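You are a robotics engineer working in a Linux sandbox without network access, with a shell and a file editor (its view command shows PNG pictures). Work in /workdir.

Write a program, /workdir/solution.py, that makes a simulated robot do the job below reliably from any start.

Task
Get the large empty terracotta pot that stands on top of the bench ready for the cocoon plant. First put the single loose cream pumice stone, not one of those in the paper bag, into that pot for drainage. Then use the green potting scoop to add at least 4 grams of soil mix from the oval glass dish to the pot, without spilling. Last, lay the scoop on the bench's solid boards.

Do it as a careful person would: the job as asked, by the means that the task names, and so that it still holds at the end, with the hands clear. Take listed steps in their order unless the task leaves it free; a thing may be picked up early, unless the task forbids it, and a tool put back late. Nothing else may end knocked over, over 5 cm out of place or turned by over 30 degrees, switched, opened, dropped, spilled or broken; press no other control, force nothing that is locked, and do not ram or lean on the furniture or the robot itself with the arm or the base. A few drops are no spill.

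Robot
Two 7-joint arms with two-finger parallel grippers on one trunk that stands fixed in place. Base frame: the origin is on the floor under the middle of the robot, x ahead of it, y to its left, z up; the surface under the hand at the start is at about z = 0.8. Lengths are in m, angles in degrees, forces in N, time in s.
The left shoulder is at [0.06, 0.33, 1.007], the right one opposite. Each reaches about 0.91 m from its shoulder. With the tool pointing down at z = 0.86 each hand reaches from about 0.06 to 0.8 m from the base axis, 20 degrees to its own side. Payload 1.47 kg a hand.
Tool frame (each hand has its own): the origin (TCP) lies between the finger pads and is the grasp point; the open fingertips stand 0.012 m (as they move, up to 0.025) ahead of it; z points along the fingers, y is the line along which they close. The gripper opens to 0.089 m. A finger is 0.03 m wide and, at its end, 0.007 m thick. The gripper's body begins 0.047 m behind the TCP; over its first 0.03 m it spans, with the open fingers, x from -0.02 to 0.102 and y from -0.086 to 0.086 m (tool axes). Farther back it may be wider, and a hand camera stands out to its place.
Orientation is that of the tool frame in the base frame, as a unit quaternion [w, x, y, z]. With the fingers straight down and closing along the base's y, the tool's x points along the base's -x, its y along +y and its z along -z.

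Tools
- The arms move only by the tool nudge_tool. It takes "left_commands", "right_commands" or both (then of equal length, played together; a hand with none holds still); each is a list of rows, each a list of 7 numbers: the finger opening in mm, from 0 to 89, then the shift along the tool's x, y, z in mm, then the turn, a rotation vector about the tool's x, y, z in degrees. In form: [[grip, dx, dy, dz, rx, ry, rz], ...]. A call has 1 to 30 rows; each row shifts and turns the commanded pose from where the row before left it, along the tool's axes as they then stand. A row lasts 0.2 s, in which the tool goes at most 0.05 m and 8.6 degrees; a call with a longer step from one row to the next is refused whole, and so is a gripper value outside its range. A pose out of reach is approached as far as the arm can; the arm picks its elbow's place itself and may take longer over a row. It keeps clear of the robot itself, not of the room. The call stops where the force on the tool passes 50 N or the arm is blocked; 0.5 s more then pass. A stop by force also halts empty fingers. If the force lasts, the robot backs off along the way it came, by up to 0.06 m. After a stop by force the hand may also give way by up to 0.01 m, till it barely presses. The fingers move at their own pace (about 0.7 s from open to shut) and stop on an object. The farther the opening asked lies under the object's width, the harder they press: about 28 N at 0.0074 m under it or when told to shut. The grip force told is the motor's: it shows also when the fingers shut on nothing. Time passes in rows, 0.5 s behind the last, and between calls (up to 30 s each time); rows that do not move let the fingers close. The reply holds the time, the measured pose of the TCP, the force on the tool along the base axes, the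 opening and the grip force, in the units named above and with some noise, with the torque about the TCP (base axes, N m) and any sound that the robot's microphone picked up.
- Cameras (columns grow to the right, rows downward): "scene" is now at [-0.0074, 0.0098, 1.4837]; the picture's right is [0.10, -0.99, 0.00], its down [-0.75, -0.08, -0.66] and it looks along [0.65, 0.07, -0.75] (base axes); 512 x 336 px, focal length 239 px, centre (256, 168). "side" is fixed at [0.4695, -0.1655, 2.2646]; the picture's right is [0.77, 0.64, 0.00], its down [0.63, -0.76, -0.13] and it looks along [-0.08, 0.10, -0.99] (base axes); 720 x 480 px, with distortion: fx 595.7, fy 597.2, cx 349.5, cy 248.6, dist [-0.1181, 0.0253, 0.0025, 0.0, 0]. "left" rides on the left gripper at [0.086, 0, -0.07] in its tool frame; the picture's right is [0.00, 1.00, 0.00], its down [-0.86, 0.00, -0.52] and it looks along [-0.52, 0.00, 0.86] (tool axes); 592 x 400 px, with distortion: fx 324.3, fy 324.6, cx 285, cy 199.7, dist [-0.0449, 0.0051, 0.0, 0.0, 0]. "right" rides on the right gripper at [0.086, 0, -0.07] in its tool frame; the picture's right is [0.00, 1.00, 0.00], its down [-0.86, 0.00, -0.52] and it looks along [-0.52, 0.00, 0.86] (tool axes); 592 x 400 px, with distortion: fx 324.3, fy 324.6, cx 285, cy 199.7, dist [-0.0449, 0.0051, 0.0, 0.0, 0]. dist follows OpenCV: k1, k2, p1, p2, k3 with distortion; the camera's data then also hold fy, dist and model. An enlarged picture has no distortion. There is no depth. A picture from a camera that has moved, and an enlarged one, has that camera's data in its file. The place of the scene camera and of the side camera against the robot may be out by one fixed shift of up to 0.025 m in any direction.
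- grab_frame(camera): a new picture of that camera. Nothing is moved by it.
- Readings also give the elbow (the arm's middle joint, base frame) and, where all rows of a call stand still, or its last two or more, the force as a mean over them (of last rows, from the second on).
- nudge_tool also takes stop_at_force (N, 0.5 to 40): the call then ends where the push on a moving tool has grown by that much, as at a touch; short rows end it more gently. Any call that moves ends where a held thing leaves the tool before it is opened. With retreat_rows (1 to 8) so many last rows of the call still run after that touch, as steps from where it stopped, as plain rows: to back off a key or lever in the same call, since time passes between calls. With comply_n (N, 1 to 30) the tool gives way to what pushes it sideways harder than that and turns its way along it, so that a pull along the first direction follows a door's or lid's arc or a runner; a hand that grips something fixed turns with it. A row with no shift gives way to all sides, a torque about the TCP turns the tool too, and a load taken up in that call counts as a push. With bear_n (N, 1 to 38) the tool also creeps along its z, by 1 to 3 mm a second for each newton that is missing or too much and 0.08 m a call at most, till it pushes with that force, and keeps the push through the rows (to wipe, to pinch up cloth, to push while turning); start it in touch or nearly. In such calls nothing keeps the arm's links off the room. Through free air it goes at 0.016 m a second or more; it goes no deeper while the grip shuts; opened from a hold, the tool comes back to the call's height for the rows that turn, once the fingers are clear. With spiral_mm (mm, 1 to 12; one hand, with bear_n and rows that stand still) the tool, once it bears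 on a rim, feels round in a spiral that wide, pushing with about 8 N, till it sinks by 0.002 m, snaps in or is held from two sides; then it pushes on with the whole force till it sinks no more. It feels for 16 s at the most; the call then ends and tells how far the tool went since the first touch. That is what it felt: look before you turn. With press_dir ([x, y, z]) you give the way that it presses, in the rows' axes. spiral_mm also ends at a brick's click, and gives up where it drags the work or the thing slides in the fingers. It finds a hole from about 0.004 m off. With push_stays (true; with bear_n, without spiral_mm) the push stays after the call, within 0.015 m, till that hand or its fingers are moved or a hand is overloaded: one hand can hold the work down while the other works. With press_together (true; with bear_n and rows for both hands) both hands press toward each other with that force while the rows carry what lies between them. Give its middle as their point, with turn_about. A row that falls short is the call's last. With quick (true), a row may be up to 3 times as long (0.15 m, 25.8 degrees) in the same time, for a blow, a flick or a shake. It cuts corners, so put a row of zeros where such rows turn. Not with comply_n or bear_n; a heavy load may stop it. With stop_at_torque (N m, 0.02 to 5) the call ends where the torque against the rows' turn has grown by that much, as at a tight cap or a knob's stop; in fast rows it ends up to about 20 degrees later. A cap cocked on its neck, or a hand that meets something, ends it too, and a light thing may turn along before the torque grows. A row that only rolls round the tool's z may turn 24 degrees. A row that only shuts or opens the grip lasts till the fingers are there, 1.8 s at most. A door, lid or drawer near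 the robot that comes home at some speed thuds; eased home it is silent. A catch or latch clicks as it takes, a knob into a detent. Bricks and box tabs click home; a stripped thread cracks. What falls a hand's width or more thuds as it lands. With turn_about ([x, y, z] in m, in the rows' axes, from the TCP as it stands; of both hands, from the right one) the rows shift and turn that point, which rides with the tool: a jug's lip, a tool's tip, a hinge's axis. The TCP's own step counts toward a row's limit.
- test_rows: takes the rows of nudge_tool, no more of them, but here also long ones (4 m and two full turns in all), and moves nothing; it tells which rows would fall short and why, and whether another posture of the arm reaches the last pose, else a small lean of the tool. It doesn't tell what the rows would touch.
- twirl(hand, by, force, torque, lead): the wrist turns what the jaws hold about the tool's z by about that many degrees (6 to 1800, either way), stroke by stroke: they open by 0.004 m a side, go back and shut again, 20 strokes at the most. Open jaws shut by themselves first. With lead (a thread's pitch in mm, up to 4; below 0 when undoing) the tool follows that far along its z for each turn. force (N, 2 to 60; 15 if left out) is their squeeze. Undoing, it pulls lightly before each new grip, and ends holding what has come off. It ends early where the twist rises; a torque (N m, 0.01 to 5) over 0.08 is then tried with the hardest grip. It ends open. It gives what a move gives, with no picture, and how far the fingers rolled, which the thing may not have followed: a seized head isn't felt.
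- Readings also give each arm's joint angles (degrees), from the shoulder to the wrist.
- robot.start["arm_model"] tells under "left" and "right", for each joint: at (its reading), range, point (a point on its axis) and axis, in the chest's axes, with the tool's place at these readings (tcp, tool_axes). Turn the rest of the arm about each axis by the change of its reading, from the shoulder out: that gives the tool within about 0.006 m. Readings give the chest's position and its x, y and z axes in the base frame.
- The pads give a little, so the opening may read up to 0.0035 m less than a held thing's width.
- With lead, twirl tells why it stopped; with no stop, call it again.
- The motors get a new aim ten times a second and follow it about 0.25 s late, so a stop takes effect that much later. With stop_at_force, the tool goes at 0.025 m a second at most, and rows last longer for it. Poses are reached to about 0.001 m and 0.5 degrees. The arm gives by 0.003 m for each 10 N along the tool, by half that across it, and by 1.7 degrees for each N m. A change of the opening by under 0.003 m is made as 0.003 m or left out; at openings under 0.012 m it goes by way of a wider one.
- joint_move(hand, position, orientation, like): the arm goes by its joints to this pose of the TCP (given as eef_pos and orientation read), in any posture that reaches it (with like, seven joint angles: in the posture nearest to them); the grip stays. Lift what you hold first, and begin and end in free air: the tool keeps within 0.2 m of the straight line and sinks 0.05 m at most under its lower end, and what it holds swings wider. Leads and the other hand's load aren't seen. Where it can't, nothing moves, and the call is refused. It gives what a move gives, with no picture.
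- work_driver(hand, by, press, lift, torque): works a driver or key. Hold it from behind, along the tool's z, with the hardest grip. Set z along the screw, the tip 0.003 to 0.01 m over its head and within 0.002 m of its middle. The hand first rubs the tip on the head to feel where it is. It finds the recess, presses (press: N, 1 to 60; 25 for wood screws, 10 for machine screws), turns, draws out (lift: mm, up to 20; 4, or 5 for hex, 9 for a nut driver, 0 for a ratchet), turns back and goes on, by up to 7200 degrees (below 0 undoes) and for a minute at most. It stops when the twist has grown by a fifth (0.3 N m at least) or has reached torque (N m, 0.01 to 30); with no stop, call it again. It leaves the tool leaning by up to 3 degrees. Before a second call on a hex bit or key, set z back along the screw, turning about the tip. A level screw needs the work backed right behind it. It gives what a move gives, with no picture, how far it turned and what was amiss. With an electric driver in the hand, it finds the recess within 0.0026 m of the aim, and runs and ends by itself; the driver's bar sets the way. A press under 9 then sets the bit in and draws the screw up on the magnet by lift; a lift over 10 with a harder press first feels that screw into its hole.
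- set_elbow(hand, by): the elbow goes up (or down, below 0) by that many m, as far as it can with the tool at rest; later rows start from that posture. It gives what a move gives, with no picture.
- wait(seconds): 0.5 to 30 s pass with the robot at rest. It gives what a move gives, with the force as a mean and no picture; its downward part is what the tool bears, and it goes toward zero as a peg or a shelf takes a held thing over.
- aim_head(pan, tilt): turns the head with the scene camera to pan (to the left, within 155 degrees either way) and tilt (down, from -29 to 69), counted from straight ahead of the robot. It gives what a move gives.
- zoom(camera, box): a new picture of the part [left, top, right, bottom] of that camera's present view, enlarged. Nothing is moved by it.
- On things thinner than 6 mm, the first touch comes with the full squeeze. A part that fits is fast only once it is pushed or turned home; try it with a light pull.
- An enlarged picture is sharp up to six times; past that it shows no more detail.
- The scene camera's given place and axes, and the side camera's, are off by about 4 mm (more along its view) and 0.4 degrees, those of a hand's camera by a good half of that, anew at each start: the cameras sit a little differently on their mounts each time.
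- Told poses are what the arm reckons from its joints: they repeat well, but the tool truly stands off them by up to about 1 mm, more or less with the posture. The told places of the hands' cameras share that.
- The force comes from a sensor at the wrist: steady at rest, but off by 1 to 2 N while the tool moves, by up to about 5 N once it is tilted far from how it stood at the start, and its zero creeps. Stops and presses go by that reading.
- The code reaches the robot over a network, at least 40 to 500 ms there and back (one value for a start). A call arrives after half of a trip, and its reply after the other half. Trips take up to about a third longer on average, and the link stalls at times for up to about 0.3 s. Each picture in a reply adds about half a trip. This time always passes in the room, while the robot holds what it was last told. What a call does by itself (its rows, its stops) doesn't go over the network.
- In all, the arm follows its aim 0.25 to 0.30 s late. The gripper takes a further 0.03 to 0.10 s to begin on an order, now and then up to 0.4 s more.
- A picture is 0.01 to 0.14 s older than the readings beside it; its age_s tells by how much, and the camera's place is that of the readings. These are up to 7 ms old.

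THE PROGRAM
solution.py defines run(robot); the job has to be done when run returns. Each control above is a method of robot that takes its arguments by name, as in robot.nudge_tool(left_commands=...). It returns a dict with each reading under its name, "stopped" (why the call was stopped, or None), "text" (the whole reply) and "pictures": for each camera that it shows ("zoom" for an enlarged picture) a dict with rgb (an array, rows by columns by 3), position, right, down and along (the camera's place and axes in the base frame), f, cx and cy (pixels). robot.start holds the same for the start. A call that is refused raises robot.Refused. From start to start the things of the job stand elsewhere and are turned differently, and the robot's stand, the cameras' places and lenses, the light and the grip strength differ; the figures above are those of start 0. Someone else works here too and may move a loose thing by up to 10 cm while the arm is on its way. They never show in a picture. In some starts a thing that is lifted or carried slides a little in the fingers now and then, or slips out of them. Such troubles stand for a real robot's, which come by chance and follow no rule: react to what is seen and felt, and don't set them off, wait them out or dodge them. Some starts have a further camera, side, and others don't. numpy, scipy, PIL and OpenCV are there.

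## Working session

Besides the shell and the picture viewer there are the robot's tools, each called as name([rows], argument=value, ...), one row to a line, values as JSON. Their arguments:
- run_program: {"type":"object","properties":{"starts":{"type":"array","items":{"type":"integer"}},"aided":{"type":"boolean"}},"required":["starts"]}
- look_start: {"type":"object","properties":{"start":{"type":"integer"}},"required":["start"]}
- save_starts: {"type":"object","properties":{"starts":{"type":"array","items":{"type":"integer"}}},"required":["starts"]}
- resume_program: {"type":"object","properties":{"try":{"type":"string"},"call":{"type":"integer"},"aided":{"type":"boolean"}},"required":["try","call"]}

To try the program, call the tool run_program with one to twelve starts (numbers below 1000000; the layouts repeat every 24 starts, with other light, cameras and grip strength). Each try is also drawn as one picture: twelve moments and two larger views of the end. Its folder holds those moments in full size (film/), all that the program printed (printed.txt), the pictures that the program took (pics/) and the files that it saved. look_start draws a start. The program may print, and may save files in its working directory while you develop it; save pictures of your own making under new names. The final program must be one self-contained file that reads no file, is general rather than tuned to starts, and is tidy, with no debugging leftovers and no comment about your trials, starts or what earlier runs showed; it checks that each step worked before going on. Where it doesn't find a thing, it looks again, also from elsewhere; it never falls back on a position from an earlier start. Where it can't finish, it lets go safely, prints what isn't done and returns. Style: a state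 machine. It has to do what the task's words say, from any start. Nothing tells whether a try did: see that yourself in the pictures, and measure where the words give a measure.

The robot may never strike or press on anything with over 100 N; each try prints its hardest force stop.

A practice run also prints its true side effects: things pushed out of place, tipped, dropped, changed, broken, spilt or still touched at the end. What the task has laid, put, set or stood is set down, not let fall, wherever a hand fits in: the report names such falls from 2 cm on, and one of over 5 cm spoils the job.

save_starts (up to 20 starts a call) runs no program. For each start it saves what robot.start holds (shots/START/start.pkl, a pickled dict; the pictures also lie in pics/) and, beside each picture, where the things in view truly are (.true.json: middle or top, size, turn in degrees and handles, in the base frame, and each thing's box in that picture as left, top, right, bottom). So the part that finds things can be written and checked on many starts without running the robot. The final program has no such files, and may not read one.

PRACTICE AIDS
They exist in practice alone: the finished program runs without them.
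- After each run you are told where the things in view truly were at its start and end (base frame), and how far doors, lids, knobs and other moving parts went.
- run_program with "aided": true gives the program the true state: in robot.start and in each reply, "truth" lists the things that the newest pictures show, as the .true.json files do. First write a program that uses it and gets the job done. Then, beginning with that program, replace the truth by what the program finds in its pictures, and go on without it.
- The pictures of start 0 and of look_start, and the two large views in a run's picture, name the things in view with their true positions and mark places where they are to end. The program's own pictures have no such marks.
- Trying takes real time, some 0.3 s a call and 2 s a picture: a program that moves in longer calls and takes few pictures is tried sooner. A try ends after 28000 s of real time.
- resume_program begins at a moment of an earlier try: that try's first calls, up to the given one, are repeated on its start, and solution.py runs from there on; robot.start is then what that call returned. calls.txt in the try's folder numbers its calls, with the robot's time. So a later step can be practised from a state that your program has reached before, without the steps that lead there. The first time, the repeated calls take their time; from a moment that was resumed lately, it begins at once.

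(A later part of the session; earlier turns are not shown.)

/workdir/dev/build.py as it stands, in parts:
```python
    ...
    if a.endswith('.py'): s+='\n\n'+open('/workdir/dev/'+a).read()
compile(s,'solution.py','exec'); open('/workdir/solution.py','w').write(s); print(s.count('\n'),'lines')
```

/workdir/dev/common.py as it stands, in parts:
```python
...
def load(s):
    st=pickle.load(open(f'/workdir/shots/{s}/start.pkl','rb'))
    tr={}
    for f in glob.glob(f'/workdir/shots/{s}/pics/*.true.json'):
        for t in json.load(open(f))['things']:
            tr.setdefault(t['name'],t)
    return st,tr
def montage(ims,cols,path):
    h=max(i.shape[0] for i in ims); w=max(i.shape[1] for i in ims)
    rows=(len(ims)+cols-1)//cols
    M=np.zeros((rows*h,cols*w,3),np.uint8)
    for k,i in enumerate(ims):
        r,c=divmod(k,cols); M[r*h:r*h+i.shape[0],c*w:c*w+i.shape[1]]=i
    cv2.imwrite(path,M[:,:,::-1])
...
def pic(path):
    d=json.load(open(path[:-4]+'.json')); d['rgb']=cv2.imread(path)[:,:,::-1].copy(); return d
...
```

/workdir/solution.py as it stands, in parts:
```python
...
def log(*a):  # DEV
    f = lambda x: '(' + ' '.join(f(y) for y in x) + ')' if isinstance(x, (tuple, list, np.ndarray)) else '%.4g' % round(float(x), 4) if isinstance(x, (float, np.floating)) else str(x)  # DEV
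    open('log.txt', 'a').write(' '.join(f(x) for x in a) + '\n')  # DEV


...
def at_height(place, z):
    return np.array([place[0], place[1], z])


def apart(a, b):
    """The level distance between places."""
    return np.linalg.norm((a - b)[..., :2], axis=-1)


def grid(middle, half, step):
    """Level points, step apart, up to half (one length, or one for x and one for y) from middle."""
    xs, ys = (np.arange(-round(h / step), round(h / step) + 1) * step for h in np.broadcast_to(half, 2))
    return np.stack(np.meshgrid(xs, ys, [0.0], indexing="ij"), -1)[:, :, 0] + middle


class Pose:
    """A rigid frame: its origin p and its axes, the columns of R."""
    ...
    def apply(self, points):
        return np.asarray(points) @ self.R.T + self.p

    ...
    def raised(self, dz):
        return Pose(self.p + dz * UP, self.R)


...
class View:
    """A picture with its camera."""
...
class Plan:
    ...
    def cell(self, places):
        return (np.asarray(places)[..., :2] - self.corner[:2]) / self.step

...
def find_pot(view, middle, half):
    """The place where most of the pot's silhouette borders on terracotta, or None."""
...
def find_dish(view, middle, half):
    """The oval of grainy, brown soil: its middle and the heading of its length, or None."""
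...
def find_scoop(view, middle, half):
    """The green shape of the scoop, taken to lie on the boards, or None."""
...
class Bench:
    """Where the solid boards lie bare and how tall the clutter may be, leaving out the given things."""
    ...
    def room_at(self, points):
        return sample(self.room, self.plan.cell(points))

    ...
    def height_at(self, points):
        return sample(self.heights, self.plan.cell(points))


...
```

```bash
cd /workdir/dev; cat p_vis.py
```

```text
# ---------------------------------------------------------------- pictures

class Tones:
    """Logarithmic colour measures, which shade and exposure hardly change."""

    def __init__(self, rgb, blur=1.0):
        r, g, b = np.log(cv2.GaussianBlur(rgb, (0, 0), blur) + 5.0).transpose(2, 0, 1)
        self.light = (r + g + b) / 3
        self.red = r - g
        self.yellow = r - b
        self.green = np.minimum(g - (r + b) / 2, 2 * (g - np.maximum(r, b)) + 0.2)


class View:
    """A picture with its camera."""

    def __init__(self, picture):
        self.rgb = np.asarray(picture["rgb"], np.float32)
        self.eye = np.array(picture["position"], float)
        self.axes = np.array([picture["right"], picture["down"], picture["along"]], float)
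        self.focal = np.array([picture["f"], picture.get("fy", picture["f"])], float)
        self.centre = np.array([picture["cx"], picture["cy"]], float) - 0.5
        self.radial = np.array(picture.get("dist", (0.0, 0.0)), float)[:2]

    def _bulge(self, xy):
        r2 = np.minimum((xy ** 2).sum(-1, keepdims=True), 3.0)
        return 1 + self.radial[0] * r2 + self.radial[1] * r2 ** 2

    def pixels(self, points):
        local = (np.asarray(points) - self.eye) @ self.axes.T
        xy = local[..., :2] / np.maximum(local[..., 2:], 1e-3)
        return xy * self._bulge(xy) * self.focal + self.centre

    def rays(self, pixels):
        xy = seen = (np.asarray(pixels, float) - self.centre) / self.focal
        for _ in range(5):
            xy = seen / self._bulge(xy)
        return xy @ self.axes[:2] + self.axes[2]

    def on_plane(self, pixels, z):
        rays = self.rays(pixels)
        return self.eye + rays * ((z - self.eye[2]) / np.minimum(rays[..., 2:], -0.05))

    def shows(self, pixels, margin=1):
        return ((pixels >= margin) & (pixels <= np.array(self.rgb.shape[1::-1]) - 1 - margin)).all(-1)


class Plan:
    """A view redrawn to scale on a level plane: rows run along x, columns along y."""

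    def __init__(self, view, middle, half, step):
        self.step = step
        self.points = grid(middle, half, step)
        self.corner = self.points[0, 0]
        pixels = view.pixels(self.points).astype(np.float32)
        self.seen = view.shows(pixels)
        self.rgb = cv2.remap(view.rgb, pixels, None, cv2.INTER_LINEAR, borderMode=cv2.BORDER_REPLICATE)

    def place(self, cells):
        return self.corner + np.asarray(cells) @ (self.step * np.eye(2, 3))

    def cell(self, places):
        return (np.asarray(places)[..., :2] - self.corner[:2]) / self.step

    def disc(self, radius):
        return cv2.getStructuringElement(cv2.MORPH_ELLIPSE, (2 * int(round(radius / self.step)) + 1,) * 2)

    def opened(self, mask, radius):
        return cv2.morphologyEx(mask.astype(np.uint8), cv2.MORPH_OPEN, self.disc(radius)) > 0

    def closed(self, mask, radius):
        return cv2.morphologyEx(mask.astype(np.uint8), cv2.MORPH_CLOSE, self.disc(radius)) > 0

    def within(self, place, radius):
        return apart(self.points, place) < radius

    def area(self, mask):
        return float(mask.sum()) * self.step ** 2

    def blobs(self, mask, least_area):
        labels, _ = ndimage.label(mask, np.ones((3, 3)))
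        areas = np.bincount(labels.ravel()) * self.step ** 2
        return [labels == k for k in np.flatnonzero(areas >= least_area) if k]


def spread(points):
    """The middle of a patch of points, its half axes (long, short) as an ellipse, and its long direction."""
    values, vectors = np.linalg.eigh(np.cov(points[:, :2].T))
    return points.mean(0), 2 * np.sqrt(np.maximum(values[::-1], 0)), np.r_[vectors[:, 1], 0.0]


def hull(mask):
    filled = np.zeros(mask.shape, np.uint8)
    cv2.fillConvexPoly(filled, cv2.convexHull(cv2.findNonZero(mask.astype(np.uint8))), 1)
    return filled > 0


def sample(image, cells):
    return ndimage.map_coordinates(image, np.moveaxis(cells, -1, 0), order=1, mode="nearest")


# ---------------------------------------------------------------- finding things

def closed_path(gain):
    """The column for each row of gain that sums highest, going round and never jumping."""
    count = len(gain)
    totals = [gain[0]]
    for k in range(1, 3 * count):
        totals.append(ndimage.maximum_filter1d(totals[-1], 3, mode="nearest") + gain[k % count])
    path = [int(totals[-1].argmax())]
    for total in totals[-2:count - 1:-1]:
        low = max(path[-1] - 1, 0)
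        path.append(low + int(total[low:path[-1] + 2].argmax()))
    return np.array(path[::-1][:count])


def stone_likeness(tones, cell):
    """How well a closed, sharp, stone-sized edge on plain ground runs round cell (1 mm), and its middle."""
    spokes = np.array([toward(a)[:2] for a in range(0, 360, 10)])
    radii = np.arange(4, 42)
    for _ in range(3):
        web = cell + spokes[:, None] * radii[:, None]
        light, yellow = sample(tones.light, web), sample(tones.yellow, web)
        edges = np.abs(np.gradient(light, axis=1)) + 2 * np.gradient(yellow, axis=1)
        rim = 3 + closed_path(np.minimum(edges[:, 3:18], 0.1))
        cell = cell + 2 * (spokes * radii[rim, None]).mean(0)
    sharp = np.sort(np.minimum(edges[np.arange(len(rim)), rim], 0.06))[:18].mean()
    arcs = (np.arange(0, 36, 2)[:, None] + np.arange(28)) % 36  # a part of the ground may lie off the bench
    busy = np.median(edges[:, 26:].max(1)[arcs], axis=1) + np.median(np.abs(edges[:, :2]).max(1))
    ground = np.stack([0.3 * light[:, 24:].mean(1), yellow[:, 24:].mean(1)])[:, arcs]
    uneven = np.percentile(np.abs(ground - np.median(ground, axis=2, keepdims=True)).sum(0), 60, axis=1)
    widths = radii[rim].reshape(2, -1).sum(0)
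    misfit = np.abs(widths - np.clip(widths, 22, 36)).mean()
    brighter = np.median(light[:, :4]) - np.median(light[:, 24:])
    if sharp < 0.018 or not -0.4 < brighter < 0.5:
        return 0.0, cell
    return sharp / (0.02 + (busy + uneven).min()) / (1 + misfit), cell


def find_stones(view, middle, half, least):
    """Places on the bench that may be the stone, which is greyer than the wood; the likeliest first."""
    plan = Plan(view, at_height(middle, BENCH_Z + STONE_MIDDLE), half, 0.001)
    tones, yellow = Tones(plan.rgb, 1.0), Tones(plan.rgb, 4.0).yellow
    around = [np.roll(yellow, tuple((25 * toward(a)[:2]).astype(int)), (0, 1)) for a in range(0, 360, 30)]
    greyer = np.partition(around, 3, axis=0)[3] - yellow
    peaks = (greyer == ndimage.maximum_filter(greyer, 21)) & (greyer > 0.02) & plan.seen
    rated = sorted((stone_likeness(tones, cell) for cell in np.argwhere(peaks)), key=lambda r: -r[0])
    log('stones', *[(l, plan.place(c)[:2]) for l, c in rated[:3]])  # DEV
    return [plan.place(cell) for likeness, cell in rated if likeness >= least]


def find_stones_on_soil(view, dish):
    """Places in the dish where the soil surrounds a pale patch that is far larger than a grain."""
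    plan = Plan(view, at_height(dish.p, SOIL_Z + STONE_MIDDLE / 2), 0.2, 0.001)
    tones = Tones(plan.rgb, 1.0)
    soil = (oval_radius(dish, plan.points, SOIL_HALF_AXES) < 0.9) & plan.seen
    if not soil.any():
        return []
    pale = (tones.red < 0.6 * np.median(tones.red[soil])) & (tones.light > np.median(tones.light[soil]) + 0.2)
    patches = [patch for patch in plan.blobs(plan.opened(pale & plan.seen, 0.008), 2.5e-4)
               if plan.area(patch) < 9e-4 and soil[patch].mean() > 0.5]
    log('on soil', *[(1e4 * plan.area(p), plan.points[p].mean(0)) for p in patches])  # DEV
    return [plan.points[patch].mean(0) for patch in sorted(patches, key=np.sum, reverse=True)]


def find_pot(view, middle, half):
    """The place where most of the pot's silhouette borders on terracotta, or None."""
    red = Tones(view.rgb, 1.0).red
    outward = np.array([toward(a) for a in range(0, 360, 8)])
    heights, radii = BENCH_Z + POT_PROFILE[:, 0], POT_PROFILE[:, 1]
    scales = (view.eye[2] - POT_RIM_Z) / (view.eye[2] - heights)

    def agreement(places, gap):
        reach = ((places - view.eye) @ outward.T)[..., None] + radii
        level = (reach * scales).argmax(-1)
        sides = []
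        for offset in (-gap, gap):
            points = places[:, None] + outward * (radii[level] + offset)[..., None]
            points[..., 2] = heights[level]
            pixels = view.pixels(points)
            sides.append(np.where(view.shows(pixels), sample(red, pixels[..., ::-1]), np.nan))
        inner, outer = sides
        return np.nan_to_num(np.clip((inner - np.maximum(outer, 0.15)) / 0.25, 0, 1) * (inner > 0.35)).mean(1)

    place = at_height(middle, POT_RIM_Z)
    for span, step, gap in ((half, 0.006, 0.007), (0.01, 0.001, 0.003)):
        places = grid(place, span, step).reshape(-1, 3)
        scores = agreement(places, gap)
        if scores.max() < 0.3:
            return None
        near = (np.linalg.norm(places - places[scores.argmax()], axis=1) < 0.01) & (scores > 0.95 * scores.max())
        place = places[near].mean(0)
    log('pot', scores.max(), place)  # DEV
    return place


def best_match(plan, weights, shape, border, headings):
    """Where a flat shape covers most of weights, with least just outside it: score, place and heading."""
    reach = int((np.abs(shape).max() * 1.05 + border) / plan.step) + 1
    best = (-1.0, None, None)
    for heading in headings:
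        inside = np.zeros((2 * reach + 1,) * 2, np.uint8)
        corners = (shape @ turn("z", heading).T)[:, 1::-1] / plan.step + reach
        cv2.fillPoly(inside, [np.round(corners).astype(np.int32)], 1)
        outside = cv2.dilate(inside, plan.disc(border)) - inside
        kernel = (inside / inside.sum() - outside / outside.sum()).astype(np.float32)
        scores = cv2.filter2D(weights.astype(np.float32), -1, kernel, borderType=cv2.BORDER_CONSTANT)
        if scores.max() > best[0]:
            best = (scores.max(), plan.place(np.unravel_index(scores.argmax(), scores.shape)), heading)
    return best


def find_dish(view, middle, half):
    """The oval of grainy, brown soil: its middle and the heading of its length, or None."""
    plan = Plan(view, at_height(middle, SOIL_Z), half, 0.002)
    fine, smooth = Tones(plan.rgb, 1.0), Tones(plan.rgb, 3.0)
    grainy = cv2.GaussianBlur(np.abs(fine.light - smooth.light), (0, 0), 2)
    brown = smooth.red - np.median(smooth.red[plan.seen])
    soil = np.clip((grainy - 0.02) / 0.03, 0, 1) * np.clip(brown / 0.06, 0, 1) * (brown < 0.38) * plan.seen
    score, place, heading = best_match(plan, soil, CIRCLE * SOIL_HALF_AXES, 0.02, range(0, 180, 10))
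    log('dish', score, place, heading)  # DEV
    return Pose(place, turn("z", heading)) if score > 0.35 else None


def find_scoop(view, middle, half):
    """The green shape of the scoop, taken to lie on the boards, or None."""
    plan = Plan(view, at_height(middle, SCOOP_REST_Z), half, 0.002)
    green = (Tones(plan.rgb, 0.7).green > GREEN) & plan.seen
    score, place, heading = best_match(plan, green, SCOOP_OUTLINE, 0.016, range(0, 360, 5))
    log('scoop', score, place, heading)  # DEV
    return lying_scoop(place, heading) if score > 0.45 else None


def sight_scoop(view, near):
    """Points in line with the handle's end and with the bowl of a scoop that lies any way."""
    plan = Plan(view, at_height(near, SOIL_Z), 0.22, 0.001)
    green = plan.closed((Tones(plan.rgb, 1.0).green > GREEN) & plan.seen, 0.004)
    sights = []
    for patch in plan.blobs(green, 10e-4):
        points = plan.points[patch]
        middle, (length, width), direction = spread(points)
        along = (points - middle) @ direction
        along *= np.sign((along ** 3).sum())
        log('patch', 1e4 * plan.area(patch), middle, length, width)  # DEV
        if 2.5 * width < length < 0.16 and apart(middle, near) < 0.13:
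            sights.append(np.array([points[along > along.max() - 0.003].mean(0), middle]))
    if not sights:
        raise Setback("the scoop is not there")
    return min(sights, key=lambda sight: apart(sight[1], near))


def triangulate_scoop(views, sights):
    """The scoop's pose from two sights of it, by cameras that stand apart across its length."""
    normals = [np.cross(*(sight - view.eye)) for view, sight in zip(views, sights)]
    axis = np.cross(*normals)
    axis *= np.sign(axis @ (sights[0][1] - sights[0][0])) / np.linalg.norm(axis)
    ray = sights[0][0] - views[0].eye
    end = views[0].eye + ray * (normals[1] @ (views[1].eye - views[0].eye)) / (normals[1] @ ray)
    log('placed', end + SCOOP_TIP[0] * axis, heading_of(axis), pitch_of(axis))  # DEV
    if not BENCH_Z - 0.01 < end[2] < BENCH_Z + 0.2:
        raise Setback("it is not clear how the scoop lies")
    return Pose(end + SCOOP_TIP[0] * axis, scoop_axes(heading_of(axis), pitch_of(axis)))


def fit_scoop(view, guess, slack):
    """Lay the scoop's outline on the green edges in the view. Slack tells how far the guess may be
    out, along and about the scoop's axes. Gives the pose and the share of the outline that fits."""
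    green = (Tones(view.rgb, 1.0).green > GREEN).astype(np.uint8)
    green = cv2.morphologyEx(green, cv2.MORPH_OPEN, np.ones((3, 3)))
    depth = cv2.distanceTransform(green, cv2.DIST_L2, 5) - cv2.distanceTransform(1 - green, cv2.DIST_L2, 5)
    depth = cv2.GaussianBlur(depth, (0, 0), 1.0)

    def posed(x):
        change = x * slack
        return guess @ Pose(change[:3], Rotation.from_rotvec(change[3:], degrees=True).as_matrix())

    def misses(x):
        points = posed(x).apply(SCOOP_OUTLINE)
        pixels = view.pixels(points)
        metres = np.linalg.norm(points - view.eye, axis=1) / view.focal[0]
        return np.where(view.shows(pixels), sample(depth, pixels[:, ::-1]) * metres, 0.0015)

    def residuals(x, scale):
        miss = misses(x) / scale
        return np.r_[miss / np.sqrt(1 + miss ** 2), x]

    fits = []
    for slide in (0.0, -0.8, 0.8):
        x = np.array([slide, 0, 0, 0, 0, 0])
        for scale in (0.003, 0.001):
            fit = least_squares(residuals, x, args=(scale,), max_nfev=25)
            x = fit.x
        fits.append((fit.cost, tuple(x)))
    x = np.array(min(fits)[1])
    return posed(x), float((np.abs(misses(x)) < 0.002).mean())


def soil_in_bowl(view, scoop):
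    """The area of the bowl that soil covers; what is out of view counts like the nearest part in view."""
    points = grid(np.array([0.058, 0.0, -0.005]), (0.033, 0.016), 0.001)
    pixels = view.pixels(scoop.apply(points))
    covered = sample(Tones(view.rgb, 1.0).green, pixels[..., ::-1]) < 0.5 * GREEN
    inside = np.abs(points[..., 1]) < np.interp(points[..., 0], *np.transpose(BOWL_EDGE)) - 0.004
    return float((covered & inside).sum()) * 0.001 ** 2


class PotFloor:
    """The floor of the pot, seen from above."""

    def __init__(self, view, pot):
        self.plan = Plan(view, at_height(pot, POT_FLOOR_Z + 0.008), 0.06, 0.0005)
        self.tones = Tones(self.plan.rgb, 2.5)
        self.floor = self.plan.within(pot, 0.045)

    def stone_area(self):
        clay = np.median(self.tones.red[~self.floor])
        pale = (self.tones.red < 0.6 * clay) & (self.tones.light > np.median(self.tones.light[self.floor]))
        return self.plan.area(self.plan.opened(pale & self.floor, 0.006))

    def soil_area(self, before):
        """The area that has become duller and darker, against the pot's wall, since the earlier view."""
        duller = before.tones.red - self.tones.red + 0.3 * (before.tones.light - self.tones.light)
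        soil = (duller - np.median(duller[~self.floor]) > 0.13) & self.floor
        return self.plan.area(self.plan.opened(soil, 0.002))


class Bench:
    """Where the solid boards lie bare and how tall the clutter may be, leaving out the given things."""

    def __init__(self, view, things):
        self.plan = plan = Plan(view, WORK_MIDDLE, (0.35, 0.8), 0.003)
        without_seams = cv2.medianBlur(cv2.morphologyEx(plan.rgb, cv2.MORPH_CLOSE, np.ones((3, 1))), 5)
        tones = Tones(without_seams, 0.8)
        middle = plan.within(WORK_MIDDLE, 0.5) & (np.abs(plan.points[..., 0] - WORK_MIDDLE[0]) < 0.15)
        light, red, yellow = (t - np.median(t[middle]) for t in (tones.light, tones.red, tones.yellow))
        edge = sum(np.hypot(*np.gradient(t)) for t in (light, 2 * yellow))
        plain = (edge < 0.035) & (light > -0.6) & (np.abs(red) < 0.1) & (np.abs(yellow) < 0.18) & plan.seen
        top = hull(self._wide_parts(plain))
        for points in things:
            cells = plan.cell(view.on_plane(view.pixels(points), BENCH_Z))
            cover = cv2.fillConvexPoly(np.zeros(plain.shape, np.uint8), cv2.convexHull(cells[:, ::-1].astype(np.int32)), 1)
            plain |= top & (cv2.dilate(cover, plan.disc(0.021)) > 0)
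        bare = plan.closed(self._wide_parts(plain), 0.006)
        self.room = ndimage.distance_transform_edt(bare) * plan.step
        clutter = plan.opened(~bare & (top | (plan.points[..., 0] > WORK_MIDDLE[0])), 0.018)
        bulk = ndimage.maximum_filter(ndimage.distance_transform_edt(clutter), 15) * plan.step
        self.heights = np.minimum(3 * bulk, TALLEST_CLUTTER) * clutter

    def _wide_parts(self, mask):
        wide = self.plan.blobs(self.plan.opened(self.plan.closed(mask, 0.003), 0.021), 0.03)
        if not wide:
            raise Setback("the bench's boards are not in view")
        return np.any(wide, axis=0)

    def room_at(self, points):
        return sample(self.room, self.plan.cell(points))

    def surrounds(self, place):
        return (self.room_at(place + 0.035 * CIRCLE) > 0).mean() > 0.45

    def height_at(self, points):
        return sample(self.heights, self.plan.cell(points))
```

View /workdir/runs/026_start192/film.png

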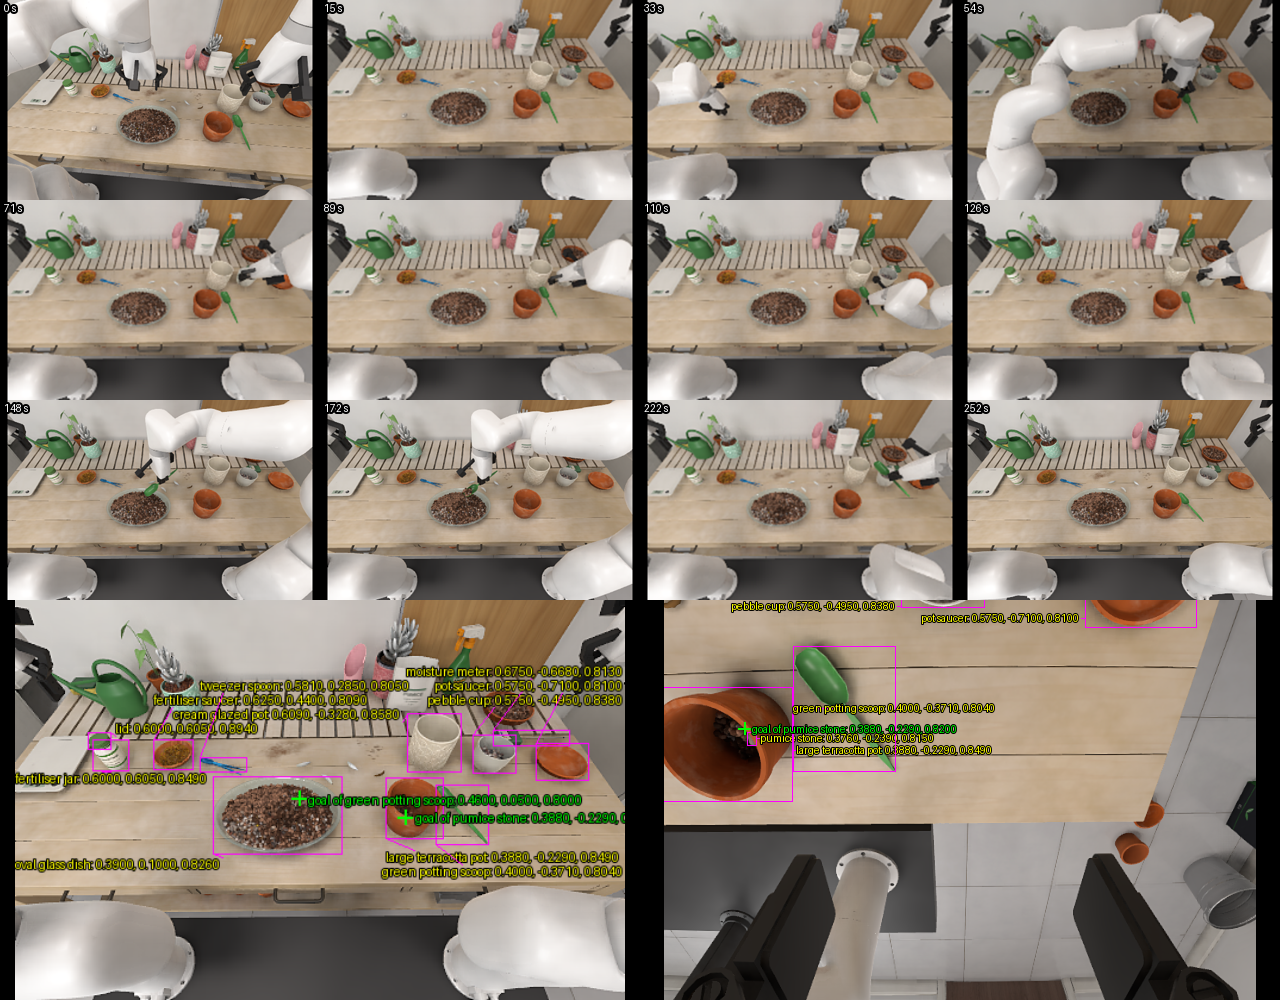

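View /workdir/runs/026_start192/bench1.png

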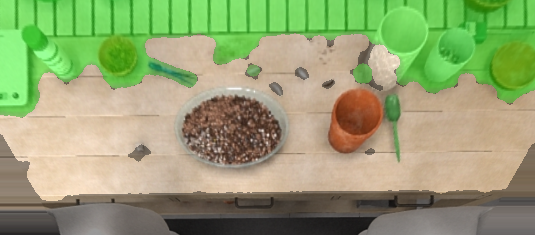

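```bash
cd /workdir/dev; sed -n 140,220p ../runs/026_start192/log.txt; cat ../runs/026_start192/printed.txt; cat common.py; ls ../shots | head -50
```

```text
  nudge t 193.6 right (0.4042 0.0098 0.9281) w 0.01 F (0.8 -0.2 0) (0 6 34 121 28 56 -101) None
hold 0.8879 (0.0058 0.0025 0.018) 25.99 -1.627 load 13.09
  nudge t 196.1 right (0.421 0.0321 0.9695) w 0.01 F (0.9 0 -0.2) (2 8 35 112 24 62 -95) None
== pour 196.1
  nudge t 201.2 right (0.4287 -0.3016 0.9686) w 0.0096 F (0.7 0.1 -0.2) (-18 -6 10 123 20 81 -134) None
pot 0.6667 (0.3884 -0.2273 0.898)
hold 0.8271 (0.0007 0.0023 0.0185) 29.35 -1.935 load 13.03
  nudge t 209 right (0.3922 -0.2373 0.9889) w 0.0096 F (-2 -0.2 -0.7) (-23 -41 60 145 -19 61 -80) None
  nudge t 213.3 right (0.3753 -0.2097 0.9868) w 0.0096 F (-2.6 -0.1 -0.5) (-30 -48 80 142 -24 67 -67) None
hold 0.9907 (0.001 0.0029 0.0189) 30.04 -1.769 load 0
  nudge t 218.1 right (0.4218 -0.2903 0.9921) w 0.0092 F (0.2 0.2 -0.4) (-15 -12 11 125 18 81 -129) None
== lay_scoop 218.1
  nudge t 219.6 right (0.422 -0.2902 1.05) w 0.0092 F (0.7 0.1 -0.2) (-15 -13 10 116 17 90 -127) None
  joint t 222.1 right (0.3901 -0.3758 1.05) w 0.0092 (-22 -48 -2 152 32 59 -66) None
  nudge t 223.2 right (0.3902 -0.3752 1.027) w 0.0088 F (-0.4 0.3 -0.5) (-21 -47 -2 155 33 56 -67) None
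  nudge t 225.6 right (0.3895 -0.3751 0.8757) w 0.0088 F (-0.7 0.4 -0.2) (-8 -31 -9 169 53 27 -91) None
hold 1 (-0.0062 0.0021 0.0142) 30.82 -1.573 load 0
  nudge t 227.5 right (0.398 -0.3717 0.8565) w 0.0088 F (-0.3 0.1 -0.4) (-2 -25 -12 168 62 22 -99) None
  nudge t 230.1 right (0.398 -0.3724 0.8333) w 0.0088 F (-0.7 -0.2 0.2) (4 -19 -16 166 75 20 -112) stopped in row 8 (right hand): the force on the tool changed by as much as was asked; the commanded pose now lies on the row's line, as far along as the tool got
  nudge t 231.7 right (0.398 -0.3724 0.8333) w 0.0335 F (-0.2 0.1 0.1) (4 -19 -16 166 75 20 -112) None
  nudge t 233.3 right (0.3974 -0.3721 0.8627) w 0.0335 F (-0.3 0.4 -0.1) (-2 -26 -12 168 60 23 -97) None
  nudge t 235.3 right (0.3968 -0.3718 1.007) w 0.0888 F (-0.3 0.3 -0.2) (-18 -46 -4 158 34 50 -68) None
scoop 0.9343 (0.4034 -0.3718 0.8112) 30
== check_job 235.3
  nudge t 237.6 right (0.3975 -0.3721 1.05) w 0.0888 F (-0.3 0.2 0) (-20 -47 -3 152 32 57 -65) None
  joint t 239.9 right (0.44 -0.5005 1.16) w 0.0888 (-10 -10 -12 95 -2 94 -22) None
  nudge t 241 left (0.44 0.4997 1.16) w 0.0888 F (0.4 0.5 -0.1) (3 -10 -24 95 -4 94 -20) None
  joint t 244 left (0.3638 -0.183 1.049) w 0.0888 (40 6 20 106 -3 45 2) None
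  nudge t 246.1 left (0.3622 -0.1855 1.022) w 0.0888 F (1.1 -0.2 0.2) (40 7 20 109 -4 41 2) None
pot 1 (0.3909 -0.2302 0.898)
  nudge t 248.7 left (0.3622 -0.1851 1.049) w 0.0888 F (1.2 -0.1 -0.4) (40 6 20 106 -3 45 2) None
  joint t 251.6 left (0.4408 0.4988 1.16) w 0.0888 (-2 -10 -19 95 -3 94 -21) None
pick_scoop: the right hand lost what it held
pick_scoop: the right hand lost what it held
soil area 32.3 poured 13.0 {'survey': 4, 'pick_scoop': 3, 'recover': 2}
Done: the stone and the soil mix are in the pot, and the scoop lies on the bench.
import pickle, json, glob, numpy as np, cv2
def load(s):
    st=pickle.load(open(f'/workdir/shots/{s}/start.pkl','rb'))
    tr={}
    for f in glob.glob(f'/workdir/shots/{s}/pics/*.true.json'):
        for t in json.load(open(f))['things']:
            tr.setdefault(t['name'],t)
    return st,tr
def montage(ims,cols,path):
    h=max(i.shape[0] for i in ims); w=max(i.shape[1] for i in ims)
    rows=(len(ims)+cols-1)//cols
    M=np.zeros((rows*h,cols*w,3),np.uint8)
    for k,i in enumerate(ims):
        r,c=divmod(k,cols); M[r*h:r*h+i.shape[0],c*w:c*w+i.shape[1]]=i
    cv2.imwrite(path,M[:,:,::-1])
def pk(s,n,run='014'):
    d=pickle.load(open(f'/workdir/runs/{run}_start{s}/{n}.pkl','rb'))
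    t=d.get('truth') or []; t=t['things'] if isinstance(t,dict) else t
    return d['pic'],d['state'],{x['name']:x for x in t}
def pic(path):
    d=json.load(open(path[:-4]+'.json')); d['rgb']=cv2.imread(path)[:,:,::-1].copy(); return d
def calls(run):
    return [l.split() for l in open(run+'/calls.txt')]
0
1
10
11
12
13
14
15
16
17
18
19
2
20
21
22
23
24
25
26
27
28
29
3
30
31
32
33
34
35
36
37
38
39
4
40
41
42
43
44
45
46
47
48
49
5
50
51
52
53
```

```bash
cd /workdir/dev; cat > q1.py <<'E'
from common import *
for s in range(24):
    st,tr=load(s)
    g=lambda n: (np.round(tr[n]['centre'],3).tolist()[:2], round(tr[n].get('yaw',0))) if n in tr else None
    print(s,'scoop',g('green potting scoop'),'stone',g('pumice stone'),'cream',g('cream glazed pot'),'cup',g('pebble cup'),'pot',g('large terracotta pot'))
print(tr.keys()); print(tr['cream glazed pot'])
E
python q1.py; ls ../runs | tr '\n' ' '; grep -n "scoop at\|lost\|inward" ../runs/025_start311/log.txt ../runs/026_start311/log.txt; head -12 ../runs/026_start192/calls.txt; ls ../runs/026_start192/pics | head -12
```

```text
0 scoop ([0.402, -0.37], 9) stone ([0.36, 0.382], -6) cream ([0.575, -0.335], -90) cup None pot ([0.388, -0.229], -116)
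1 scoop ([0.343, -0.392], -148) stone ([0.357, 0.313], -39) cream ([0.575, -0.335], -90) cup ([0.575, -0.495], -90) pot ([0.408, -0.222], 143)
2 scoop ([0.341, -0.435], -72) stone ([0.346, 0.275], -63) cream None cup None pot ([0.45, -0.2], -90)
3 scoop ([0.425, -0.437], 32) stone ([0.517, 0.529], -99) cream ([0.625, -0.335], -90) cup None pot ([0.371, -0.214], 37)
4 scoop ([0.348, -0.296], 154) stone ([0.514, 0.363], 177) cream ([0.625, -0.335], -90) cup None pot ([0.418, -0.123], -176)
5 scoop ([0.329, -0.382], 8) stone ([0.286, 0.346], 179) cream ([0.575, -0.335], -90) cup None pot ([0.359, -0.159], 82)
6 scoop ([0.395, -0.336], -19) stone ([0.468, 0.358], 89) cream None cup None pot ([0.471, -0.194], -80)
7 scoop ([0.453, -0.373], 50) stone ([0.336, 0.402], -177) cream None cup None pot ([0.387, -0.175], 113)
8 scoop ([0.4, -0.41], -135) stone ([0.534, 0.436], 17) cream ([0.575, -0.335], -90) cup None pot ([0.4, -0.15], -90)
9 scoop ([0.318, -0.29], -179) stone ([0.534, 0.181], 48) cream ([0.575, -0.335], -90) cup None pot ([0.339, -0.145], 70)
10 scoop ([0.332, -0.459], -97) stone ([0.52, 0.449], -158) cream None cup None pot ([0.423, -0.209], 23)
11 scoop ([0.297, -0.418], 106) stone ([0.512, 0.251], -129) cream None cup None pot ([0.364, -0.155], 37)
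12 scoop ([0.454, -0.341], 82) stone ([0.409, 0.459], 68) cream ([0.575, -0.285], -90) cup None pot ([0.4, -0.1], -90)
13 scoop ([0.353, -0.384], 108) stone ([0.453, 0.336], 171) cream ([0.575, -0.335], -90) cup None pot ([0.339, -0.154], -16)
14 scoop ([0.333, -0.361], 126) stone ([0.295, 0.269], -150) cream None cup None pot ([0.467, -0.144], -172)
15 scoop ([0.377, -0.441], 141) stone ([0.344, 0.489], 114) cream ([0.575, -0.335], -90) cup None pot ([0.367, -0.191], -164)
16 scoop ([0.396, -0.35], 40) stone ([0.569, 0.399], -92) cream None cup None pot ([0.375, -0.146], 30)
17 scoop ([0.456, -0.363], -78) stone ([0.237, 0.481], 87) cream ([0.575, -0.285], -90) cup None pot ([0.34, -0.113], 61)
18 scoop ([0.421, -0.35], -53) stone ([0.512, 0.345], 18) cream ([0.575, -0.335], -90) cup None pot ([0.312, -0.162], 148)
19 scoop ([0.414, -0.433], 106) stone ([0.259, 0.318], 108) cream ([0.575, -0.335], -90) cup None pot ([0.431, -0.169], -178)
20 scoop ([0.344, -0.291], -12) stone ([0.292, 0.507], 119) cream ([0.575, -0.335], -90) cup None pot ([0.295, -0.152], 178)
21 scoop ([0.286, -0.397], 57) stone ([0.301, 0.503], 88) cream ([0.575, -0.335], -90) cup None pot ([0.409, -0.197], 39)
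22 scoop ([0.321, -0.328], -20) stone ([0.521, 0.513], 36) cream ([0.575, -0.335], -90) cup None pot ([0.4, -0.15], -90)
23 scoop ([0.346, -0.367], 33) stone ([0.463, 0.383], 78) cream ([0.625, -0.335], -90) cup None pot ([0.361, -0.157], 166)
dict_keys(['pumice stone', 'large terracotta pot', 'green potting scoop', 'oval glass dish', 'potting bench', 'shrivelled leaf', 'cream glazed pot', 'cocoon plant leaf'])
{'name': 'cream glazed pot', 'centre': [0.625, -0.335, 0.858], 'size': [0.121, 0.119, 0.117], 'yaw': -90.0, 'tilt': 0, 'foot_top_z': [0.8, 0.917], 'box': [114, 423, 205, 503]}
003_start0 004_start3 005_start0 006_start0 007_start0 008_start0 009_start0 010_start0 011_start0 014_start100 014_start101 014_start102 014_start103 014_start104 014_start105 014_start106 014_start107 014_start96 014_start97 014_start98 014_start99 015_start96 016_start102 016_start106 016_start97 016_start98 017_start120 017_start121 017_start122 017_start123 017_start124 017_start125 017_start126 017_start127 017_start128 017_start129 017_start130 017_start131 018_start132 018_start133 018_start134 018_start135 018_start136 018_start137 018_start138 018_start139 018_start140 018_start141 018_start142 018_start143 019_start146 019_start153 019_start161 019_start163 019_start170 020_start163 020_start164 020_start165 021_start164 021_start165 022_start168 022_start169 022_start171 022_start172 023_start192 023_start194 023_start196 023_start204 023_start206 023_start209 023_start210 023_start211 023_start212 024_start192 024_start194 024_start196 024_start204 024_start206 024_start209 024_start210 024_start211 024_start212 025_start300 025_start301 025_start302 025_start303 025_start304 025_start305 025_start306 025_start307 025_start308 025_start309 025_start310 025_start311 026_start172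 026_start192 026_start194 026_start305 026_start309 026_start311 ../runs/025_start311/log.txt:54:scoop at (0.3454 -0.3664 0.8112) 33.16
../runs/025_start311/log.txt:57:scoop at (0.3444 -0.3669 0.8112) 33.12
../runs/025_start311/log.txt:64:!! the right hand lost what it held
../runs/026_start311/log.txt:26:inward (0 0 0)
../runs/026_start311/log.txt:55:scoop at (0.3456 -0.366 0.8112) 33
../runs/026_start311/log.txt:58:scoop at (0.3442 -0.3661 0.8112) 33.18
../runs/026_start311/log.txt:64:inward (0.11 0 0)
1 3.4 s joint_move
2 6.8 s joint_move
3 8.4 s aim_head
4 8.9 s grab_frame
5 11.9 s joint_move
6 12.3 s grab_frame
7 14.9 s joint_move
8 15.4 s grab_frame
9 17.5 s zoom
10 19.6 s nudge_tool
11 21.6 s joint_move
12 23.2 s nudge_tool
000_left.json
000_left.png
000_right.json
000_right.png
000_scene.json
000_scene.png
000_side.json
000_side.png
005_scene.json
005_scene.png
007_right.json
007_right.png
```

```bash
cd /workdir/dev; cat > q2.py <<'E'
import sys,os,glob,json,importlib.util,pickle
from common import *
os.makedirs('/tmp/q',exist_ok=True); os.chdir('/tmp/q')
spec=importlib.util.spec_from_file_location('S','/workdir/solution.py'); S=importlib.util.module_from_spec(spec); spec.loader.exec_module(S)
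cream={}
for s in range(64):
    try: st,tr=load(s)
    except Exception: continue
    if 'cream glazed pot' in tr: cream[s%24]=np.array(tr['cream glazed pot']['centre'])
print(sorted(cream))
cases=[]
for run in sorted(glob.glob('/workdir/runs/01[78]_start*')+glob.glob('/workdir/runs/02[356]_start*')):
    s=int(run.split('start')[1])
    if not os.path.exists(run+'/log.txt'): continue
    L=open(run+'/log.txt').read()
    sh=[l for l in L.split('\n') if l.startswith('shift')]
    if not sh: continue
    sh=np.array([float(x) for x in sh[0].split('(')[1].strip(')').split()])
    sc=sorted(glob.glob(run+'/pics/*_scene.png'))
    if len(sc)<3: continue
    v=S.View(pic(sc[2])); v.eye+=sh
    pot=S.find_pot(v,S.WORK_MIDDLE,S.WORK_HALF); dish=S.find_dish(v,S.WORK_MIDDLE,S.WORK_HALF); scoop=S.find_scoop(v,S.WORK_MIDDLE,S.WORK_HALF)
    if pot is None or not dish or not scoop: print(run,'miss'); continue
    cases.append((s,sc[2],sh,pot,(dish.p,dish.R),(scoop.p,scoop.R),cream.get(s%24)))
pickle.dump(cases,open('/workdir/dev/bench_cases.pkl','wb')); print(len(cases))
E
python q2.py
cat > q3.py <<'E'
import sys,os,glob,json,importlib.util,pickle
from common import *
os.chdir('/tmp/q')
spec=importlib.util.spec_from_file_location('S','/workdir/solution.py'); S=importlib.util.module_from_spec(spec); spec.loader.exec_module(S)
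ims=[]
for s,f,sh,pot,dish,scoop,cream in pickle.load(open('/workdir/dev/bench_cases.pkl','rb')):
    v=S.View(pic(f)); v.eye+=sh; dish=S.Pose(*dish); scoop=S.Pose(*scoop)
    things=[np.vstack([S.at_height(pot,S.BENCH_Z+z)+r*S.CIRCLE for z,r in S.POT_PROFILE]),np.vstack([dish.raised(dz).apply(S.CIRCLE*S.DISH_HALF_AXES) for dz in (-0.03,0.012)]),scoop.apply(S.SCOOP_OUTLINE)]
    b=S.Bench(v,things)
    im=np.clip(b.plan.rgb*np.where(b.room>0,1,.6)[...,None]+b.heights[...,None]*[0,900,0],0,255).astype(np.uint8)
    txt=''
    if cream is not None:
        pts=S.grid(cream,0.05,0.003).reshape(-1,3); pts=pts[S.apart(pts,cream)<0.05]
        txt='bare %.2f maxroom %.3f tall %.2f'%((b.room_at(pts)>0).mean(),b.room_at(pts).max(),(b.height_at(pts)>0.05).mean())
        c=b.plan.cell(cream); cv2.circle(im,(int(c[1]),int(c[0])),20,(255,0,0),1)
    print(s,s%24,txt, 'scoop room %.3f'%b.room_at(scoop.apply(S.SCOOP_OUTLINE)).min())
    im=np.ascontiguousarray(im[::-1,::-1][20:,290:500]); cv2.putText(im,str(s),(2,205),0,.5,(255,255,0),1); ims.append(im)
montage(ims,8,'/tmp/q/m.png')
E
python q3.py
```

```text
[0, 1, 2, 3, 4, 5, 6, 7, 8, 9, 10, 11, 12, 13, 14, 15, 17, 18, 19, 20, 21, 22, 23]
51
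120 0 bare 0.11 maxroom 0.013 tall 0.91 scoop room 0.031
121 1 bare 0.92 maxroom 0.041 tall 0.03 scoop room 0.012
122 2 bare 0.01 maxroom 0.005 tall 0.99 scoop room 0.035
123 3 bare 0.00 maxroom 0.000 tall 1.00 scoop room 0.060
124 4 bare 0.00 maxroom 0.000 tall 1.00 scoop room 0.000
125 5 bare 0.00 maxroom 0.000 tall 1.00 scoop room 0.016
126 6 bare 0.96 maxroom 0.050 tall 0.00 scoop room 0.036
127 7 bare 0.01 maxroom 0.004 tall 0.99 scoop room 0.043
128 8 bare 0.00 maxroom 0.001 tall 1.00 scoop room 0.011
129 9 bare 0.00 maxroom 0.000 tall 1.00 scoop room 0.013
130 10 bare 0.06 maxroom 0.014 tall 0.94 scoop room 0.080
131 11 bare 0.00 maxroom 0.001 tall 1.00 scoop room 0.032
132 12 bare 0.02 maxroom 0.004 tall 0.99 scoop room 0.012
133 13 bare 0.00 maxroom 0.000 tall 1.00 scoop room 0.078
134 14 bare 0.01 maxroom 0.003 tall 0.99 scoop room 0.014
135 15 bare 0.00 maxroom 0.000 tall 1.00 scoop room 0.064
136 16  scoop room 0.019
137 17 bare 0.00 maxroom 0.001 tall 1.00 scoop room 0.043
138 18 bare 0.00 maxroom 0.000 tall 1.00 scoop room 0.047
139 19 bare 0.00 maxroom 0.001 tall 1.00 scoop room 0.073
140 20 bare 0.01 maxroom 0.004 tall 1.00 scoop room 0.031
141 21 bare 0.09 maxroom 0.008 tall 0.93 scoop room 0.008
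142 22 bare 0.00 maxroom 0.000 tall 1.00 scoop room 0.011
143 23 bare 0.00 maxroom 0.000 tall 1.00 scoop room 0.000
192 0 bare 0.76 maxroom 0.038 tall 0.14 scoop room 0.028
194 2 bare 0.00 maxroom 0.000 tall 1.00 scoop room 0.035
196 4 bare 0.00 maxroom 0.000 tall 1.00 scoop room 0.000
204 12 bare 0.00 maxroom 0.001 tall 1.00 scoop room 0.011
206 14 bare 0.01 maxroom 0.004 tall 0.99 scoop room 0.002
209 17 bare 0.00 maxroom 0.000 tall 1.00 scoop room 0.034
210 18 bare 0.02 maxroom 0.004 tall 0.99 scoop room 0.048
211 19 bare 0.00 maxroom 0.000 tall 1.00 scoop room 0.063
212 20 bare 0.00 maxroom 0.000 tall 1.00 scoop room 0.031
300 12 bare 0.01 maxroom 0.003 tall 1.00 scoop room 0.027
301 13 bare 0.00 maxroom 0.000 tall 1.00 scoop room 0.089
302 14 bare 0.00 maxroom 0.000 tall 1.00 scoop room 0.000
303 15 bare 0.02 maxroom 0.006 tall 0.99 scoop room 0.059
304 16  scoop room 0.013
305 17 bare 0.00 maxroom 0.001 tall 1.00 scoop room 0.038
306 18 bare 0.00 maxroom 0.000 tall 1.00 scoop room 0.046
307 19 bare 0.00 maxroom 0.000 tall 1.00 scoop room 0.077
308 20 bare 0.01 maxroom 0.002 tall 1.00 scoop room 0.032
309 21 bare 0.94 maxroom 0.045 tall 0.00 scoop room 0.016
310 22 bare 0.01 maxroom 0.001 tall 1.00 scoop room 0.016
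311 23 bare 0.00 maxroom 0.000 tall 1.00 scoop room 0.002
172 4 bare 0.00 maxroom 0.000 tall 1.00 scoop room 0.015
192 0 bare 0.78 maxroom 0.037 tall 0.15 scoop room 0.029
194 2 bare 0.01 maxroom 0.003 tall 0.99 scoop room 0.034
305 17 bare 0.00 maxroom 0.000 tall 1.00 scoop room 0.043
309 21 bare 0.10 maxroom 0.017 tall 0.92 scoop room 0.007
311 23 bare 0.00 maxroom 0.000 tall 1.00 scoop room 0.002
```

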